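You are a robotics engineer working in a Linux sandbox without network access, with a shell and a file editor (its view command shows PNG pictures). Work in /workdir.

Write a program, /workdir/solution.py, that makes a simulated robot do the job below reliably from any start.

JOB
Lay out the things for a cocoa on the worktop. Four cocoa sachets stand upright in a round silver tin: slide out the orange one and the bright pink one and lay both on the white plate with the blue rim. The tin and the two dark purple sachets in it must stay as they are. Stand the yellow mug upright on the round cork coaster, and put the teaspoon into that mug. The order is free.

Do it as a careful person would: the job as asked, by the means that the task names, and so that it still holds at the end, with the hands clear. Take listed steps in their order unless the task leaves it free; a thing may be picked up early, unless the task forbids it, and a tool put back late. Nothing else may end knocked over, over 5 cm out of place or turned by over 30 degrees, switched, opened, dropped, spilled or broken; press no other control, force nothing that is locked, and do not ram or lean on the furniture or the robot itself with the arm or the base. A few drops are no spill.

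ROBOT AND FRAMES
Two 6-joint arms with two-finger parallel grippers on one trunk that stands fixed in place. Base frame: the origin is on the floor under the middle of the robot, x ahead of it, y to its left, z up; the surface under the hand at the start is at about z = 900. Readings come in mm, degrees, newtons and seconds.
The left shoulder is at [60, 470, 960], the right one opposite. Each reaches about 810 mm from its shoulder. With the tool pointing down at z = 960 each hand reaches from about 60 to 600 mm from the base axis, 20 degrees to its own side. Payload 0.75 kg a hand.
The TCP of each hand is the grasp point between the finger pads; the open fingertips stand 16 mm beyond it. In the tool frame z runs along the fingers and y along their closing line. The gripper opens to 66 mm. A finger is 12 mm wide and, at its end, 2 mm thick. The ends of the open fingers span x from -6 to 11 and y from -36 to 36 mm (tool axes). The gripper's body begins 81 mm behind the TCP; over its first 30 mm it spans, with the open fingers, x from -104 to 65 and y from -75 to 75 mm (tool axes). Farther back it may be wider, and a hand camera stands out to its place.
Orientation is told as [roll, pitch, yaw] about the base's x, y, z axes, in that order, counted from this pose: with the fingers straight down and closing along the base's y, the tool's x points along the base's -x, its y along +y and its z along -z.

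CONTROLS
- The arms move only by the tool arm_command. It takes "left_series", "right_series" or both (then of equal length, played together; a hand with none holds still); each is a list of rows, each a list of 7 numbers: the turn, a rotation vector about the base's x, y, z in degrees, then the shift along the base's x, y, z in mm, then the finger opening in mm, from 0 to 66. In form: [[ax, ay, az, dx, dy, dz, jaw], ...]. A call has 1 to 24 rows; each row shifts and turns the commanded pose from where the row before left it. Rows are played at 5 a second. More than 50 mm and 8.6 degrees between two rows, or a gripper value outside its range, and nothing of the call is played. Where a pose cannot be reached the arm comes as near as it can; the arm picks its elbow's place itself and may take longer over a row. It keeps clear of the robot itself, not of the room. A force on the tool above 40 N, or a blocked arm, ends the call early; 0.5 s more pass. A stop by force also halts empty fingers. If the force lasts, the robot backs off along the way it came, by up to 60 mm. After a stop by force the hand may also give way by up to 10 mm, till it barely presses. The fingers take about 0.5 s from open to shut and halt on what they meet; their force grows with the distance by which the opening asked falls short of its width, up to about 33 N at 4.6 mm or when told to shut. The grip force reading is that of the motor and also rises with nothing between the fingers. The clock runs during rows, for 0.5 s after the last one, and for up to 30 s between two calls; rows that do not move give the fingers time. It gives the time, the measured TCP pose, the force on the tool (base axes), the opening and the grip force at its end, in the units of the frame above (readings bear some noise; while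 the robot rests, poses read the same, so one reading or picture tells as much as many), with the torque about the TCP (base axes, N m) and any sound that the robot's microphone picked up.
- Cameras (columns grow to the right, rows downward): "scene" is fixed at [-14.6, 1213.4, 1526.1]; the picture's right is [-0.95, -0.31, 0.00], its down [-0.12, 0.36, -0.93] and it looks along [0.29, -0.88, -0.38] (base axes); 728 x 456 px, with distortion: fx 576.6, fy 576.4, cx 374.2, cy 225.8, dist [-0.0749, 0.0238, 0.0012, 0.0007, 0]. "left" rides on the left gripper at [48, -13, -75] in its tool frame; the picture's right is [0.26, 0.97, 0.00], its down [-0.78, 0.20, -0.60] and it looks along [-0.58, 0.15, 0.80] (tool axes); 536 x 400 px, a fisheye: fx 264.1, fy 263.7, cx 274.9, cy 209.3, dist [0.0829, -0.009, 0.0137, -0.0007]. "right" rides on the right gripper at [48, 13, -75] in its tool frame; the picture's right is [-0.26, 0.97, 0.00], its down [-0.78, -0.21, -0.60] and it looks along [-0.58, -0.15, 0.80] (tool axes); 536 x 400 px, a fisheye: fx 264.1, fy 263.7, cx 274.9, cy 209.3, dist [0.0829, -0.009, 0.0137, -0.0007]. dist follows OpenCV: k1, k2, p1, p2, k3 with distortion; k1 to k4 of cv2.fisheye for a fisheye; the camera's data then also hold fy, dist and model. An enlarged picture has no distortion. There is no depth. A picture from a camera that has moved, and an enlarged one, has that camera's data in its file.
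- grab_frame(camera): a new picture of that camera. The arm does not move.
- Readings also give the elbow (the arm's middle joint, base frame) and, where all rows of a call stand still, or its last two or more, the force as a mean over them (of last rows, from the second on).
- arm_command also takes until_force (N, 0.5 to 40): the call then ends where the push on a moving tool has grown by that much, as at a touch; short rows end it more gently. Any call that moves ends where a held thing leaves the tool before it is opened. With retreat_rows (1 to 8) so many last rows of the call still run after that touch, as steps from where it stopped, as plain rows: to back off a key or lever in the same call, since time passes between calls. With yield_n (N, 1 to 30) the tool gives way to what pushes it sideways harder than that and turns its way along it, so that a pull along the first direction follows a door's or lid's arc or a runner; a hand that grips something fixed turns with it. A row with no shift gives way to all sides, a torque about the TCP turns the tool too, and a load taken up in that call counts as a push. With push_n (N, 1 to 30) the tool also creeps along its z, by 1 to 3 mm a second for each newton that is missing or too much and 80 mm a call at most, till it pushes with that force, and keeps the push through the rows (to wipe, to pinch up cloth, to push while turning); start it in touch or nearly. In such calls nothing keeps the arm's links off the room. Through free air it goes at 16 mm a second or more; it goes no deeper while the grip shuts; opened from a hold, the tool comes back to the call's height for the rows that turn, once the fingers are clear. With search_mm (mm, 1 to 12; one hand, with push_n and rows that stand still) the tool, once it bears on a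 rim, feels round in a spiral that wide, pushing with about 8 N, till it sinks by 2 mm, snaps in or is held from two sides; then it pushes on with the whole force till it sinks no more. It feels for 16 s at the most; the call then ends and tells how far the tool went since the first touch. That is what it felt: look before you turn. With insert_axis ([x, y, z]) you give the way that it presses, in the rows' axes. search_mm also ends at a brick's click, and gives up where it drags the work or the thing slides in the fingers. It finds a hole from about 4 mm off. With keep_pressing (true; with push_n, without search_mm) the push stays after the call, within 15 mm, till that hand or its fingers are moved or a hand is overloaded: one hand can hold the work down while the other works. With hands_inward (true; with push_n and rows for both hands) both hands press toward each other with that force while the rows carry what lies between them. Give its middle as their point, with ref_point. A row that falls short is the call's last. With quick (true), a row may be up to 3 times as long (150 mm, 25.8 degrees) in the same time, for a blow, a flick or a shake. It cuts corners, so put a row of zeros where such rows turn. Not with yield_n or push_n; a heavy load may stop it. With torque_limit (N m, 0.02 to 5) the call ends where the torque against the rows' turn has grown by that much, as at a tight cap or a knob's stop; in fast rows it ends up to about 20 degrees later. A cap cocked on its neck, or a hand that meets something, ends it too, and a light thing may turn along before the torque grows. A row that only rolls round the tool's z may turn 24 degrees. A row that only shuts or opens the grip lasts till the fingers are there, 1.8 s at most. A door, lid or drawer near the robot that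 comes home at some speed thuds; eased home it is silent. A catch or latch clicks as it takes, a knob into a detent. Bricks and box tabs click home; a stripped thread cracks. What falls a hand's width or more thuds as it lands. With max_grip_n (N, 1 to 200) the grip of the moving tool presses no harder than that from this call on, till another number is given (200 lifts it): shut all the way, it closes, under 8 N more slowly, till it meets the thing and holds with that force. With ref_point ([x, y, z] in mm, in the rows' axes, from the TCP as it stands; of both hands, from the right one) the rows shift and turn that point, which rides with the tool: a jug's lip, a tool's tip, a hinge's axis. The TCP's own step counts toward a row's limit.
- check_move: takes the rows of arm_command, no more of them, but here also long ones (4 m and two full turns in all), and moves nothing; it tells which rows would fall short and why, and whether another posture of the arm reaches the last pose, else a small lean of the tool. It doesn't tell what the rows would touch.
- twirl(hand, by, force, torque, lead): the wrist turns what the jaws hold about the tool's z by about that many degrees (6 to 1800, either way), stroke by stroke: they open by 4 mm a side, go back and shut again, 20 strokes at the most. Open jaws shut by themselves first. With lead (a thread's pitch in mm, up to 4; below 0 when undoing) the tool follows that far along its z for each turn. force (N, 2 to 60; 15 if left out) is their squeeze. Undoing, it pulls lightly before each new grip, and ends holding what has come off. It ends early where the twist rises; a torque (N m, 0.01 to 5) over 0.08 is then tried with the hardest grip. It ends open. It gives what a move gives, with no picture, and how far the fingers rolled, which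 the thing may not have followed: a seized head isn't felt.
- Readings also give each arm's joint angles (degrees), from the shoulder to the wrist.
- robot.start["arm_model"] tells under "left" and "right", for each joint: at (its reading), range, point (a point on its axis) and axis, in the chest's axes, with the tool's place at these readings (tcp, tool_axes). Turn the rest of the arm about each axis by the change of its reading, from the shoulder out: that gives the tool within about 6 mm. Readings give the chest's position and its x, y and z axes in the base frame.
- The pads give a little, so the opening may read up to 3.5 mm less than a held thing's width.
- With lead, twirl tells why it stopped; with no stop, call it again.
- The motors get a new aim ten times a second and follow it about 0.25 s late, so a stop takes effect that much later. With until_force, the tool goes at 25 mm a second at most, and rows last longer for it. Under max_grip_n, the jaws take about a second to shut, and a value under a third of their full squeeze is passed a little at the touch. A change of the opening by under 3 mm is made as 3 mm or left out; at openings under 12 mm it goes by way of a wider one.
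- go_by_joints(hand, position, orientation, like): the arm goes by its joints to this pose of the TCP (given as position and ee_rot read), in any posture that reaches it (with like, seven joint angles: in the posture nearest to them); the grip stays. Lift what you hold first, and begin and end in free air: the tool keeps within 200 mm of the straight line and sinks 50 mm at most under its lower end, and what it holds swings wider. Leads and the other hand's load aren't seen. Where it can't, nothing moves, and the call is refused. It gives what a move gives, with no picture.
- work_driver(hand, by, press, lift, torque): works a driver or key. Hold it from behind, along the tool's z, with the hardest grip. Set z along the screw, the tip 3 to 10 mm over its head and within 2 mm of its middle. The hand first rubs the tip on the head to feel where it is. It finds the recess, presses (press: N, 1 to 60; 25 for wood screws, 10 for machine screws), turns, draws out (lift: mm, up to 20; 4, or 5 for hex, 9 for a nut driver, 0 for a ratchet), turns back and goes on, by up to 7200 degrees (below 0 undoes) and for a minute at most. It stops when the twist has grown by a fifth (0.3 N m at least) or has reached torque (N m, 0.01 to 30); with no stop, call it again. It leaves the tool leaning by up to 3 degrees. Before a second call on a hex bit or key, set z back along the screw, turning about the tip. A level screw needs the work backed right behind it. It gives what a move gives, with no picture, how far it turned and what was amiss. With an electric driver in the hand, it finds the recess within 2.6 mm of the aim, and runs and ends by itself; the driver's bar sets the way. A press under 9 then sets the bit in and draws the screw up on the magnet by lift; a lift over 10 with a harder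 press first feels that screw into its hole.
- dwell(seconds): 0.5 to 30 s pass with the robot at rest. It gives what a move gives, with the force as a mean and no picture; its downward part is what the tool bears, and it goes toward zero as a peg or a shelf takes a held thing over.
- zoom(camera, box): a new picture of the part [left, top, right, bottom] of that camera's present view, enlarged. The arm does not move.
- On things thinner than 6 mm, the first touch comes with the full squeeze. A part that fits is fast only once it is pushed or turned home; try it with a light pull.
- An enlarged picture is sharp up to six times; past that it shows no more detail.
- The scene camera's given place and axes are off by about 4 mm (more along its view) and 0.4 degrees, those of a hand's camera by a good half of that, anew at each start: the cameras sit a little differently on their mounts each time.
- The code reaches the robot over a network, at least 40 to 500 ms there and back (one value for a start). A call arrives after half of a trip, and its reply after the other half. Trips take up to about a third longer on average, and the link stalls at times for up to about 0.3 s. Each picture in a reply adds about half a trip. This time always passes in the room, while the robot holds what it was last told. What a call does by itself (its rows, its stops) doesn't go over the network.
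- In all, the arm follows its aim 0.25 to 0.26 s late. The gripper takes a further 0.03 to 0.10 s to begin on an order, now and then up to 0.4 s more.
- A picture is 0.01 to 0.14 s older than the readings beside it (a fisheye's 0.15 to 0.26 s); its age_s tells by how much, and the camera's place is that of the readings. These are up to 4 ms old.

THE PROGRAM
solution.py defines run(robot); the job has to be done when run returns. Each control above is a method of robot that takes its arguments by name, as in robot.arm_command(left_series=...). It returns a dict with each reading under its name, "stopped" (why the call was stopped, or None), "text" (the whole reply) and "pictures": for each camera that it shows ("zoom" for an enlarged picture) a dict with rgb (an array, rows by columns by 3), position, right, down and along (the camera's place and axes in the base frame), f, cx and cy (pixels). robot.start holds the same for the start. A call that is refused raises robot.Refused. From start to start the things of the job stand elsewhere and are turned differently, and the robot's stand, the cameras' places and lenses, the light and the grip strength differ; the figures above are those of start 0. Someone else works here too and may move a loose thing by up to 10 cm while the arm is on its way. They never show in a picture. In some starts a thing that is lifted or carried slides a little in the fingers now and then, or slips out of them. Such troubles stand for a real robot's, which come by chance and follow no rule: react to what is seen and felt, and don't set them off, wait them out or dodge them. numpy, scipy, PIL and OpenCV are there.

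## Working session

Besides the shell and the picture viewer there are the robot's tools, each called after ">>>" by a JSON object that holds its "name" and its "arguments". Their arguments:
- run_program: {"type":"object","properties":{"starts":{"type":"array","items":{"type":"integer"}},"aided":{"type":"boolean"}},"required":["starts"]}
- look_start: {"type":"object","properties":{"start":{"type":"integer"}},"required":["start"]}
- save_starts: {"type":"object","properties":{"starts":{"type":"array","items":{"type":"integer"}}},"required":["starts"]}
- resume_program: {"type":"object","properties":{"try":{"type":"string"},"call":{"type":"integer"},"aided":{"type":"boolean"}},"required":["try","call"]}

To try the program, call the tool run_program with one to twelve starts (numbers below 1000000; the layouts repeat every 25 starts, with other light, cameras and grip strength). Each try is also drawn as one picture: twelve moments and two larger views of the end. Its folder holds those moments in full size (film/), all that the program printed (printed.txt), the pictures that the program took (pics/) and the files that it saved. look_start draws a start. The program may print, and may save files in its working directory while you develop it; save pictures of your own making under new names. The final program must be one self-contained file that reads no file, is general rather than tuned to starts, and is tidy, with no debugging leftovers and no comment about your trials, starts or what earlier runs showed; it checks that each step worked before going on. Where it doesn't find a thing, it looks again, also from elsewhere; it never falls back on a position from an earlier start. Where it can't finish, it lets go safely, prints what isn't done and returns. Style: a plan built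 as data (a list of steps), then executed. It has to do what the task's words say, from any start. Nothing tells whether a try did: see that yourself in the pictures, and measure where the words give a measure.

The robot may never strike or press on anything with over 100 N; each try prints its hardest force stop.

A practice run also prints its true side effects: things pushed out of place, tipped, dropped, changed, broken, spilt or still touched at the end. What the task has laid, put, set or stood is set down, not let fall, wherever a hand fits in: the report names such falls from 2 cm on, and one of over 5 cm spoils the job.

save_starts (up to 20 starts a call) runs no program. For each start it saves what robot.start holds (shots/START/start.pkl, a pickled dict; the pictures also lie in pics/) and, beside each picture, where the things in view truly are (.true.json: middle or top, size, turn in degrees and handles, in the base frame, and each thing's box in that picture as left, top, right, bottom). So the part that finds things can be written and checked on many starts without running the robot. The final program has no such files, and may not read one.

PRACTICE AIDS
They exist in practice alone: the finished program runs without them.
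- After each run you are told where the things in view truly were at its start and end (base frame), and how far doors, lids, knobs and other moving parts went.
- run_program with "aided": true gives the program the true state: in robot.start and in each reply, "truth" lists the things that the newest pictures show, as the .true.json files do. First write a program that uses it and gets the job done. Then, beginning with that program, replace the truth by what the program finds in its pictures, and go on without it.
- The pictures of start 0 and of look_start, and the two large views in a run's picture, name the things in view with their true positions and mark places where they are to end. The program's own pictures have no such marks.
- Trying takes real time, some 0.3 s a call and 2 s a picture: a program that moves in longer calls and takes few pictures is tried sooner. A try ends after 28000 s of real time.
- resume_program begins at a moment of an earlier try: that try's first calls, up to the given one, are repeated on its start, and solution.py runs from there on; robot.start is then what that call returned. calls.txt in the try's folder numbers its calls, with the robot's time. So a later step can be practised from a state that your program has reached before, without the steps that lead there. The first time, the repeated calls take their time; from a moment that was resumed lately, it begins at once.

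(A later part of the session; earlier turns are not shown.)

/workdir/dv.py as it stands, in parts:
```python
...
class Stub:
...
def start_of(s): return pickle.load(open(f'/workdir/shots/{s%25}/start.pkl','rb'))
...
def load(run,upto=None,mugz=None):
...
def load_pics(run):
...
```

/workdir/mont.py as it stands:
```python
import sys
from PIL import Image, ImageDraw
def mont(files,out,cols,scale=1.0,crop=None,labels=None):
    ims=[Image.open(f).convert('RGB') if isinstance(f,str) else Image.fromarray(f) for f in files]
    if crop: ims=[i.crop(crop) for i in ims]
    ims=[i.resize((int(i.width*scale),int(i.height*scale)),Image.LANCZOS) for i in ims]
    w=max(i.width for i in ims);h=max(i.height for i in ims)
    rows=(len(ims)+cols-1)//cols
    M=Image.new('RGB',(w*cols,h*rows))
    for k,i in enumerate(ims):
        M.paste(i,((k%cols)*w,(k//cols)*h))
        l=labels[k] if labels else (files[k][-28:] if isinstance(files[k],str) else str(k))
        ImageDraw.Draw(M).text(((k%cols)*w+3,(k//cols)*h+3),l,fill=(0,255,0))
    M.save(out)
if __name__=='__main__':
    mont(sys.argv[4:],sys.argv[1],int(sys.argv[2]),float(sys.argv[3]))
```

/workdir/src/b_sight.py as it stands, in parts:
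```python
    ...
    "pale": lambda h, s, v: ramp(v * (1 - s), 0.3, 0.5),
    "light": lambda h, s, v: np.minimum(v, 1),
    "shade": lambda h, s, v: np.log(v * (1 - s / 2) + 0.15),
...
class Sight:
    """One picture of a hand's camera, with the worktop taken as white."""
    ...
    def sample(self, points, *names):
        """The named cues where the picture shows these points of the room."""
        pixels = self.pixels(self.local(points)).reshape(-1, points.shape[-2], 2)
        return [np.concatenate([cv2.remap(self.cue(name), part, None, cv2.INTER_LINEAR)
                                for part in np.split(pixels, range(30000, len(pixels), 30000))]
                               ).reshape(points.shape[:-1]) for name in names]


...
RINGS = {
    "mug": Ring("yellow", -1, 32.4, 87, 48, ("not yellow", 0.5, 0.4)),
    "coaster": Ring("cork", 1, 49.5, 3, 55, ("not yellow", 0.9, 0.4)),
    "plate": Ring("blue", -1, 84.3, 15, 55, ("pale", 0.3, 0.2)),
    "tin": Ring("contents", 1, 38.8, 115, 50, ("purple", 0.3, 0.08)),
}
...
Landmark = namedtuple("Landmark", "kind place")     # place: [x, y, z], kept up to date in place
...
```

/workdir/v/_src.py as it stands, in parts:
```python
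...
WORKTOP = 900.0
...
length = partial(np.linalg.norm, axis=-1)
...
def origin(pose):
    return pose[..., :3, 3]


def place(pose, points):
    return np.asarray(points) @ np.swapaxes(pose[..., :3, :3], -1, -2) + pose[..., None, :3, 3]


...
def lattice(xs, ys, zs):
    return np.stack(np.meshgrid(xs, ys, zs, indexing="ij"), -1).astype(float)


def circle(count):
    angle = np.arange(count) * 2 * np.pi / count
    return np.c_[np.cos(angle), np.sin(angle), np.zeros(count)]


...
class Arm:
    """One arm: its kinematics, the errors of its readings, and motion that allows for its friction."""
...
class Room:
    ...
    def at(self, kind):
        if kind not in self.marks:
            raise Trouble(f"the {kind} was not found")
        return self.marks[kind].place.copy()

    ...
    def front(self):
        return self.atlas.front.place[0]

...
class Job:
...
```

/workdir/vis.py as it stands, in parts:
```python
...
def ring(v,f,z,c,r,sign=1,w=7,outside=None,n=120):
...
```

View /workdir/v/a.png

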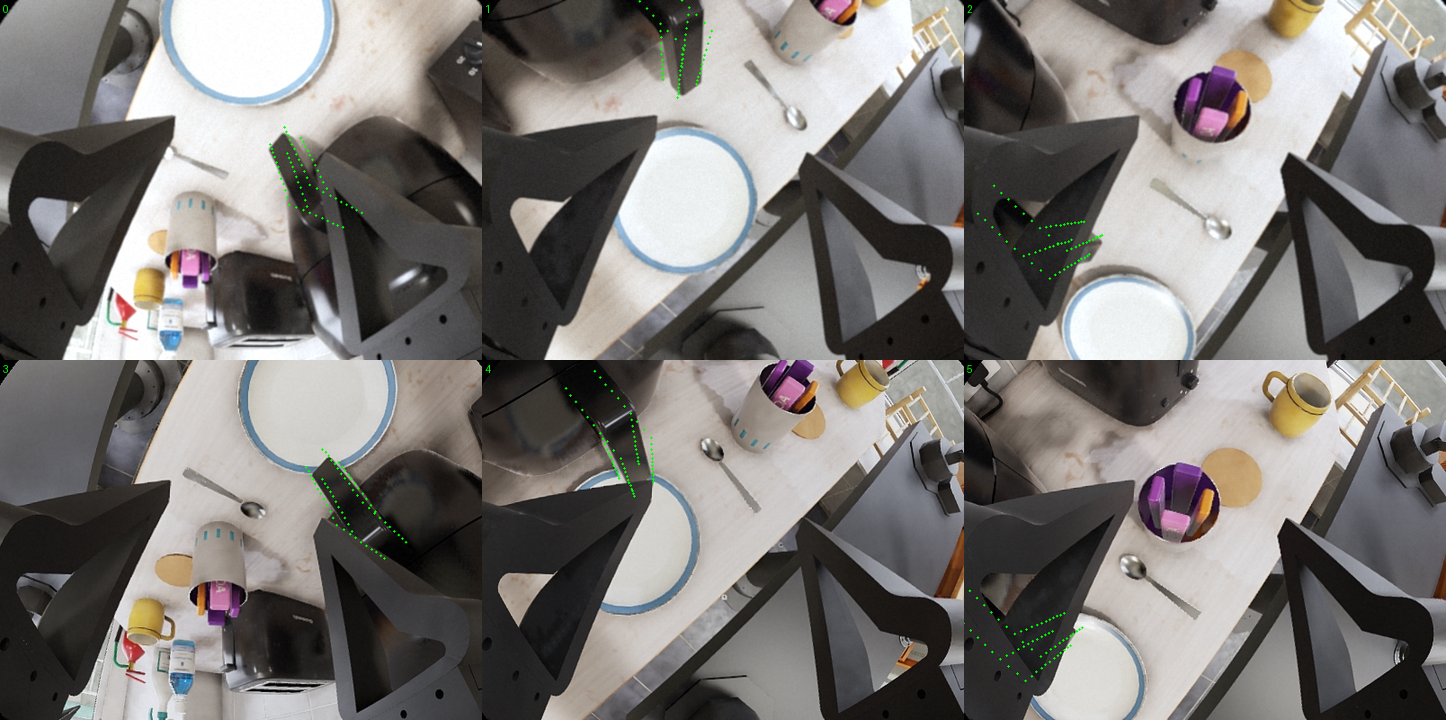

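```bash
cd /workdir && cat >> dv.py <<'EOF'
def snaps(run):
    "[(snap, sight, truth)] as the program saw them"
    log=pickle.load(open(f'/workdir/runs/{run}/log.pkl','rb'));out=[];r=Stub(log[0][2])
    for s in pickle.load(open(f'/workdir/runs/{run}/snaps.pkl','rb')):
        a=Arm(r,s['arm']);a.mount,a.joints,a.opening=s['mount'],s['joints'],s['opening'];rep=log[s['call']][2]
        S=Sight(a,rep['pictures'][s['arm']]);S.camera=s['camera'];out.append((s,S,{t['name']+(str(int(t['size'][2])) if 'cocoa' in t['name'] else ''):t for t in rep.get('truth') or []}))
    return out
def room_of(run,s):
    job=Job(Stub(start_of(int(run.split('start')[1]))));room=job.room;room.atlas.front.place[0]=262
    room.marks={k:Landmark(k,v) for k,v in s['marks'].items()};room.handle=s['handle'];room.sachets=s['sachets'];room.spoon=s['spoon'];return room
def runs(pat): return [os.path.basename(d) for d in sorted(glob.glob('/workdir/runs/'+pat))]
EOF
cat >> src/c_find.py <<'EOF'


def find_fryer_handle(sights):
    """The middle of the dark upright grip that juts out over the worktop, or None."""
    middles = lattice(np.arange(400, 510, 5), np.arange(-300, 560, 5), [WORKTOP]).reshape(-1, 1, 3)
    bar = lattice([0], (-6, 6), np.linspace(45, 115, 5)).reshape(-1, 3)
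    shares = []
    for offset in ((0, 0, 0), (-36, 0, 0), (-12, 36, 0), (-12, -36, 0)):
        dark, visible = np.transpose([sight.sample(middles + bar + offset, "dark", "open") for sight in sights], (1, 2, 0, 3))
        shares.append(((dark * visible).sum((1, 2)) + 3) / (visible.sum((1, 2)) + 6))
    score = 2 * shares[0] - 1 - np.mean(shares[1:], 0)
    return middles[score.argmax(), 0], score
EOF
sed -i 's/^    "light": lambda/    "dark": lambda h, s, v: ramp(v, 0.62, 0.45),\n    "light": lambda/' src/b_sight.py
cat > t24.py <<'EOF'
from dv import *
for run in runs('007*')+runs('008*')+['006_start14','006_start22','006_start11']:
    job,out=load(run,upto=22) if run[:3]!='006' else load_pics(run);room=job.room;t=time.time()
    m,sc=find_fryer_handle(room.sights[:8]);M=lattice(np.arange(400, 510, 5), np.arange(-300, 560, 5), [WORKTOP]).reshape(-1,3)
    far=length(M-m)>60
    print(run,m[:2]-[0,room.at('tin')[1]],'%.2f'%sc.max(),'next %.2f'%sc[far].max(),M[far][sc[far].argmax()],'%.1fs'%(time.time()-t))
EOF
python3 t24.py
cat > t25.py <<'EOF'
from dv import *
def share(sight, ring, middle, tolerance):
    radii = ring.radius + ring.side * np.linspace(-tolerance - 2, tolerance + 2, 15)
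    cue, visible = sight.sample(middle + circle(48)[:, None] * radii[:, None], ring.cue, "open")
    edge = (np.maximum.accumulate(cue, 1) - cue).max(1) > 0.25
    shown = visible.min(1) > 0.5
    return '%d:%.2f'%(shown.sum(),edge[shown].mean() if shown.any() else -1)
for run in runs('008*'):
    for s,S,tr in snaps(run):
        k=None
        if s['held'] and 'sachet' in s['held'][0] and s['pose'][2,3]<1000: k,tol='plate',9
        elif s['close_in'] and not s['held'] and length(origin(s['pose'])-s['marks']['mug'])<55: k,tol='mug',5
        elif s['held'] and s['held'][0]=='spoon' and length((origin(s['pose'])-s['marks']['mug'])[:2])<25: k,tol='mug',7
        if k: print(run,s['call'],k,share(S,RINGS[k],s['marks'][k],tol),'|',*[share(S,RINGS[k],s['marks'][k]+d,tol) for d in 25*circle(4)])
EOF
python3 t25.py
```

```text
007_start11 [455. 203.] 0.66 next 0.06 [505. 150. 900.] 0.1s
007_start2 [450.  198.2] 0.62 next 0.18 [505. 295. 900.] 0.1s
008_start13 [455.  207.9] 0.65 next -0.01 [505. 145. 900.] 0.1s
008_start16 [455.  199.2] 0.61 next 0.11 [505. 210. 900.] 0.1s
008_start23 [460.  193.2] 0.54 next -0.18 [505. 355. 900.] 0.1s
008_start6 [445.  198.6] 0.59 next 0.28 [505. 210. 900.] 0.1s
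006_start14 [450. 205.] 0.58 next 0.08 [505. 280. 900.] 0.1s
006_start22 [450.  202.4] 0.67 next 0.24 [505. 210. 900.] 0.1s
006_start11 [455.  197.6] 0.55 next 0.26 [505. 150. 900.] 0.1s
008_start13 30 plate 32:0.91 | 33:0.12 33:0.39 31:0.06 28:0.50
008_start13 51 plate 28:0.54 | 26:0.12 19:0.32 25:0.20 28:0.29
008_start13 55 plate 28:0.68 | 26:0.19 22:0.27 23:0.13 27:0.26
008_start13 70 mug 26:1.00 | 14:0.21 26:0.42 30:0.37 19:0.16
008_start16 33 plate 30:0.57 | 28:0.07 31:0.32 32:0.12 26:0.38
008_start16 37 plate 29:0.90 | 29:0.07 33:0.39 29:0.07 26:0.54
008_start16 60 plate 26:0.54 | 27:0.07 17:0.29 22:0.09 30:0.17
008_start16 64 plate 27:0.56 | 25:0.08 17:0.41 21:0.14 29:0.17
008_start16 68 plate 26:0.62 | 26:0.04 18:0.39 22:0.18 29:0.21
008_start16 87 mug 30:0.27 | 23:0.04 33:0.33 27:0.07 10:0.00
008_start16 105 mug 26:1.00 | 33:0.15 13:0.23 16:0.19 33:0.18
008_start23 34 plate 27:0.74 | 26:0.15 26:0.23 31:0.06 25:0.36
008_start23 59 plate 32:0.66 | 31:0.16 29:0.24 33:0.15 27:0.22
008_start23 77 mug 33:1.00 | 25:0.16 24:0.29 28:0.11 14:0.21
008_start23 111 mug 18:1.00 | 15:0.33 4:0.00 22:0.32 14:0.43
008_start6 34 plate 29:0.59 | 29:0.17 30:0.30 32:0.19 26:0.27
008_start6 38 plate 28:0.86 | 31:0.13 30:0.30 27:0.11 27:0.44
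008_start6 59 plate 30:0.57 | 29:0.14 24:0.33 29:0.14 27:0.15
008_start6 63 plate 26:0.62 | 27:0.07 23:0.43 26:0.04 29:0.17
008_start6 81 mug 28:1.00 | 31:0.16 26:0.23 26:0.15 6:0.50
008_start6 165 mug 14:0.79 | 13:0.23 12:0.50 23:0.22 1:0.00
```

```bash
cd /workdir && cat build.sh && wc -l src/* && cat src/a_core.py
```

```text
#!/bin/bash
# build.sh final | dev | file.py
cd /workdir
case $1 in
 final) cat src/[a-z]_*.py > solution.py;;
 dev) cat src/[a-z]_*.py devtail.py devhooks.py > solution.py;;
 *) cat src/[a-y]_*.py $1 devtail.py > solution.py;;
esac
python3 -c "import ast;ast.parse(open('solution.py').read())" && wc -l solution.py
  306 src/a_core.py
  291 src/b_sight.py
  205 src/c_find.py
  179 src/d_room.py
  228 src/e_plan.py
  341 src/f_job.py
   41 src/z_run.py
 1591 total
"""Lay out the things for a cocoa: two sachets on the plate, the mug on the coaster, the spoon in it.

The hand cameras find everything. Round things and the worktop's edge also serve as landmarks from
which the errors of the arms' readings are estimated. Poses are 4 x 4 matrices, in mm and degrees,
and most functions take whole arrays of them, so that many ways of doing a step can be compared.
"""
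from collections import namedtuple
from functools import partial

import cv2
import numpy as np
from scipy import ndimage, optimize
from scipy.spatial.transform import Rotation

WORKTOP = 900.0
FREE_DEPTH = 268.0          # how far behind the worktop's front edge the hands may go
OPEN = 66.0
FINGERTIP = (2.0, 0.0, 16.0)

TIN_RADIUS, TIN_TOP, TIN_FLOOR = 40.0, WORKTOP + 115, WORKTOP + 4
MUG_RADIUS, MUG_WALL, MUG_HANDLE = 39.0, 5.0, 77.0
MUG_TAPER = 5.0             # degrees by which its wall leans inward at the rim
COASTER_HEIGHT = 5.0
PLATE_RADIUS = 93.0
PLATE_PROFILE = ((0, 55, 90, 96, 99), (8, 8, 20, 20, 0))    # heights over the distance from the middle
SACHET_WIDTH, SACHET_THICKNESS = 24.0, 10.0
SACHET_LENGTH = {"orange": 135.0, "pink": 141.0, "purple": 138.0}
SPOON_LENGTH = 134.0


class Trouble(Exception):
    """A step cannot go on as planned."""


# ---------------------------------------------------------------------------------------- geometry

def shift(x=0.0, y=0.0, z=0.0):
    offset = np.stack(np.broadcast_arrays(x, y, z), -1)
    pose = np.zeros(offset.shape[:-1] + (4, 4)) + np.eye(4)
    pose[..., :3, 3] = offset
    return pose


def turn(axis, degrees):
    angle = np.radians(degrees)
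    pose = np.zeros(np.shape(angle) + (4, 4)) + np.eye(4)
    i, j = (axis + 1) % 3, (axis + 2) % 3
    pose[..., i, i] = pose[..., j, j] = np.cos(angle)
    pose[..., j, i], pose[..., i, j] = np.sin(angle), -np.sin(angle)
    return pose


rx, ry, rz = (partial(turn, axis) for axis in range(3))
inverse = np.linalg.inv
length = partial(np.linalg.norm, axis=-1)


def nudge(step):
    """A pose from a shift and small turns, given as [x, y, z, about x, about y, about z]."""
    x, y, z, a, b, c = np.moveaxis(step, -1, 0)
    return shift(x, y, z) @ rz(c) @ ry(b) @ rx(a)


def pointing(heading, tilt, roll):
    """Fingers leaning by tilt from straight down toward heading; at roll 0 the camera is beneath."""
    return rz(heading) @ ry(180 - np.asarray(tilt)) @ rz(roll)


def origin(pose):
    return pose[..., :3, 3]


def place(pose, points):
    return np.asarray(points) @ np.swapaxes(pose[..., :3, :3], -1, -2) + pose[..., None, :3, 3]


def unit(vector):
    return vector / (length(vector)[..., None] + 1e-9)


def angle_of(y, x):
    return np.degrees(np.arctan2(y, x))


def difference(start, end):
    """The turn and the shift, in base axes, that lead from one pose to another."""
    rotation = Rotation.from_matrix(end[:3, :3] @ start[:3, :3].T)
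    return rotation.as_rotvec(degrees=True), origin(end) - origin(start)


def between(start, end, count):
    """Poses along the straight way from start to end, the last of them being end."""
    rotation, offset = difference(start, end)
    share = np.arange(1, count + 1)[:, None] / count
    poses = shift(*(origin(start) + share * offset).T)
    poses[:, :3, :3] = Rotation.from_rotvec(share * rotation, degrees=True).as_matrix() @ start[:3, :3]
    return poses


def combinations(*values):
    return [axis.ravel().astype(float) for axis in np.meshgrid(*values, indexing="ij")]


def lattice(xs, ys, zs):
    return np.stack(np.meshgrid(xs, ys, zs, indexing="ij"), -1).astype(float)


def circle(count):
    angle = np.arange(count) * 2 * np.pi / count
    return np.c_[np.cos(angle), np.sin(angle), np.zeros(count)]


def cylinder(radius, height):
    """Points round a cylinder that hangs from the origin."""
    return np.concatenate([radius * circle(12) - [0, 0, down] for down in np.linspace(0, height, 3)])


def ramp(value, zero, one):
    return np.clip((value - zero) / (one - zero), 0, 1)


def climb(score, spread, rounds=14, count=200):
    """The arguments near zero with the best score, by drawing samples about the best so far."""
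    random = np.random.default_rng(0)
    spread = np.asarray(spread, float)
    mean, shape = np.zeros(len(spread)), np.eye(len(spread))
    for _ in range(rounds):
        samples = random.multivariate_normal(mean, shape, count)
        best = samples[np.argsort(-score(samples * spread))[:count // 8]]
        mean, shape = best.mean(0), 0.3 * shape + 0.7 * np.atleast_2d(np.cov(best.T))
    return mean * spread


# -------------------------------------------------------------------------------------------- arms

UPPER_ARM, FOREARM, HAND, ELBOW_CRANK = 305.85, 300.0, 199.75, 11.22
JOINTS_LOW = np.array([-120, -80, 20, -150, 14, -168.0])
JOINTS_HIGH = np.array([120, 62, 165, 150, 122, 168.0])
HAND_BODY = np.concatenate([part.reshape(-1, 3) for part in (
    lattice((-18, 18), np.linspace(-75, 75, 7), (-79, -110)),
    lattice((-108, -84, -60), (-22, 22), (-92, -132)),
    lattice((44, 66), (-23, 0, 23), (-69, -92)),
    lattice((-35, 35), (-30, 30), (-130, -165, -200)))])


def finger_points(jaw, depths=(0, 6, 12, 19, 27, 36, 48, 61, 78)):
    """Points on the edges of both fingers at these distances from their tips: (finger, point, 3)."""
    side, depth, across, outer = combinations((-1, 1), depths, (-1, 1), (0, 1))
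    widening = np.minimum(depth, 61)
    x = FINGERTIP[0] + across * (5.5 + 0.37 * widening)
    y = side * (jaw / 2 + 0.09 * widening + outer * (2.5 + 0.31 * widening))
    return np.c_[x, y, FINGERTIP[2] - depth].reshape(2, -1, 3)


class Arm:
    """One arm: its kinematics, the errors of its readings, and motion that allows for its friction."""

    ERROR_SPREAD = np.r_[1.5, 1.5, 1.5, 3, 3, 3, 4, 4, 4, 0.3, 0.3, 0.3, 0.25, 0.25, 0.25]

    def __init__(self, robot, name):
        self.robot, self.name = robot, name
        self.mirror = m = -1 if name == "left" else 1
        self.shoulder = shift(60, -470 * m, 960)
        self.mount = shift(47.6, 12.7 * m, -75)
        self.mount[:3, :3] = np.transpose(
            [[-0.2559 * m, 0.9667, 0], [-0.7758, -0.2054 * m, -0.5966], [-0.5767, -0.1527 * m, 0.8026]])
        self.error = np.zeros(15)       # joint offsets, the shoulder's place and lean, the camera's aim
        self.lag = np.c_[[0, 0.5, 0.3, 0, 0, 0], [0.08, 0.7, 0.35, 0.1, 0.2, 0.2]]     # sag, friction
        self.lag_doubt = np.zeros((6, 2, 2)) + np.eye(2) * (0.4 * self.lag[:, 1, None, None]) ** 2
        self.way = np.zeros(6)
        self.load = np.zeros((0, 3))    # points of the thing in the hand, in the tool frame
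        self.home = self.solve(shift(310, -410 * m, 1150) @ pointing(40 * m, 35, 150 * m))
        self.read(robot.start)
        self.aim, self.aim_known, self.jaw = self.joints, False, OPEN

    def read(self, reply):
        self.opening = reply[f"{self.name}_opening"]
        self.joints = np.delete(np.array(reply[f"{self.name}_joint angles"], float), 2)
        pose = nudge(np.r_[reply[f"{self.name}_position"], reply[f"{self.name}_ee_rot"]]) @ ry(180)
        finer = self.solve(pose)
        if np.abs(finer - self.joints).max() < 0.6:
            self.joints = finer

    def links(self, joints):
        """Poses of the elbow, the wrist and the tool as the readings tell them."""
        q, m = np.moveaxis(joints, -1, 0), self.mirror
        elbow = self.shoulder @ rz(m * q[0]) @ ry(q[1] + ELBOW_CRANK) @ shift(z=UPPER_ARM)
        wrist = elbow @ ry(q[2] - ELBOW_CRANK) @ shift(z=FOREARM)
        return elbow, wrist, wrist @ rz(m * q[3]) @ ry(q[4]) @ rz(m * q[5]) @ shift(z=HAND)

    def solve(self, pose):
        """Joint angles that read as this pose; not a number where it is out of reach."""
        local, m = inverse(self.shoulder) @ pose, self.mirror
        x, y, z = np.moveaxis(origin(local) - HAND * local[..., :3, 2], -1, 0)
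        cosine = (x * x + y * y + z * z - UPPER_ARM ** 2 - FOREARM ** 2) / (2 * UPPER_ARM * FOREARM)
        bend = np.arccos(np.where(np.abs(cosine) < 1, cosine, np.nan))
        heading = angle_of(y, x)
        lean = angle_of(np.hypot(x, y), z) - angle_of(FOREARM * np.sin(bend), UPPER_ARM + FOREARM * cosine)
        w = ry(-lean - np.degrees(bend)) @ rz(-heading) @ local
        return np.stack([
            m * heading, lean - ELBOW_CRANK, np.degrees(bend) + ELBOW_CRANK,
            m * angle_of(w[..., 1, 2], w[..., 0, 2]),
            angle_of(np.hypot(w[..., 0, 2], w[..., 1, 2]), w[..., 2, 2]),
            m * angle_of(w[..., 2, 1], -w[..., 2, 0])], -1)

    def stand(self):
        return self.shoulder @ nudge(self.error[6:12]) @ inverse(self.shoulder)

    def tool_at(self, joints):
        """Where the tool truly is at these readings."""
        return self.stand() @ self.links(joints + self.error[:6])[2]

    def camera_at(self, joints):
        return self.tool_at(joints) @ self.mount @ nudge(np.r_[0, 0, 0, self.error[12:]])

    def joints_for(self, pose):
        """The readings at which the tool truly has this pose."""
        return self.solve(inverse(self.stand()) @ pose) - self.error[:6]

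    @property
    def pose(self):
        return self.tool_at(self.joints)

    def spare(self, joints):
        """Degrees left to the nearest joint limit."""
        return np.nan_to_num(np.minimum(joints - JOINTS_LOW, JOINTS_HIGH - joints), nan=-99).min(-1)

    def renew_aim(self):
        """Command the present pose outright, so that the rows that follow start from a known one."""
        pose = self.links(self.joints + [0, -0.7, -0.5, 0, 0, 0])[2]
        angles = Rotation.from_matrix((pose @ ry(180))[:3, :3]).as_euler("xyz", degrees=True)
        try:
            self.read(self.robot.go_by_joints(
                hand=self.name, position=origin(pose).tolist(), orientation=angles.tolist(),
                like=np.insert(self.joints, 2, 0).tolist()))
        except self.robot.Refused:
            return
        self.aim, self.aim_known, self.way = self.solve(pose), True, np.zeros(6)

    def rows_to(self, aim, jaw):
        start, end = self.links(self.aim)[2], self.links(aim)[2]
        rotation, offset = difference(start, end)
        count = max(1, int(np.ceil(max(length(rotation) / 8.4, length(offset) / 48))))
        self.aim = aim
        return [[*(rotation / count).tolist(), *(offset / count).tolist(), float(jaw)]] * count

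    def follow(self, path, jaw=None, rest=1, learn=True, **options):
        """Lead the readings through these joint angles. Tells whether the arm was stopped."""
        self.jaw = self.jaw if jaw is None else jaw
        rows, start, last = [], self.joints, self.joints
        for joints in path:
            moves = np.abs(joints - last) > 0.06
            self.way, last = np.where(moves, np.sign(joints - last), self.way), np.where(moves, joints, last)
            aim = joints - self.lag[:, 0] + self.lag[:, 1] * self.way
            rows += self.rows_to(np.where(moves, aim, self.aim), self.jaw)
        rows += [[0.0] * 6 + [float(self.jaw)]] * rest
        for first in range(0, len(rows), 24):
            reply = self.robot.arm_command(**{f"{self.name}_series": rows[first:first + 24]}, **options)
            self.read(reply)
            if reply["stopped"] or "out of reach" in reply["text"]:
                self.aim, self.aim_known, self.way = self.joints - self.lag[:, 0], False, np.zeros(6)
                return True
        if learn and len(path):
            self.learn_lag(np.abs(self.joints - start))
        return False

    def learn_lag(self, travelled):
        """A Kalman filter per joint on: reading - aim = sag - friction * way."""
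        self.lag_doubt[:, 0, 0] += 0.03 ** 2 + min(0.01 * travelled.max(), 0.25) ** 2
        basis = np.c_[np.ones(6), -self.way]
        gain = np.einsum("jab,jb->ja", self.lag_doubt, basis)
        spread = (gain * basis).sum(1) + 0.05 ** 2 + (self.way == 0) * self.lag[:, 1] ** 2
        surprise = self.joints - self.aim - (basis * self.lag).sum(1)
        self.lag += gain * (surprise / spread)[:, None]
        self.lag[:, 1] = np.clip(self.lag[:, 1], 0.02, 2)
        self.lag_doubt -= gain[:, :, None] * gain[:, None] / spread[:, None, None]

    def swing(self, *goals, **options):
        """Move all joints evenly from one of these postures to the next."""
        path = [self.joints]
        for goal in goals:
            poses = self.links(np.linspace(path[-1], goal, 13))[2]
            size = max(max(length(rotation) / 7.5, length(offset) / 38)
                       for rotation, offset in map(difference, poses, poses[1:]))
            path.extend(np.linspace(path[-1], goal, int(np.ceil(12 * size - 1e-6)) + 1)[1:])
        return self.follow(path[1:], **options)

    def glide(self, *goals, step=20.0, **options):
        """Move the tool on straight lines through these poses, by at most step mm a row."""
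        poses = [self.pose]
        for goal in goals:
            rotation, offset = difference(poses[-1], goal)
            poses.extend(between(poses[-1], goal, int(max(length(rotation) / 6, length(offset) / step)) + 1))
        path = self.joints_for(np.array(poses[1:]))
        if self.spare(path).min() < -6:
            raise Trouble(f"the {self.name} arm does not reach")
        return self.follow(path, **options)

    def settle(self, goal, tolerance=1.2, **options):
        """Correct what friction and load have left of the way to the goal."""
        for _ in range(3):
            if length(origin(goal) - origin(self.pose)) < tolerance or self.glide(goal, **options):
                return

    def grip(self, jaw, **options):
        self.follow([], jaw=jaw, rest=3, **options)
```

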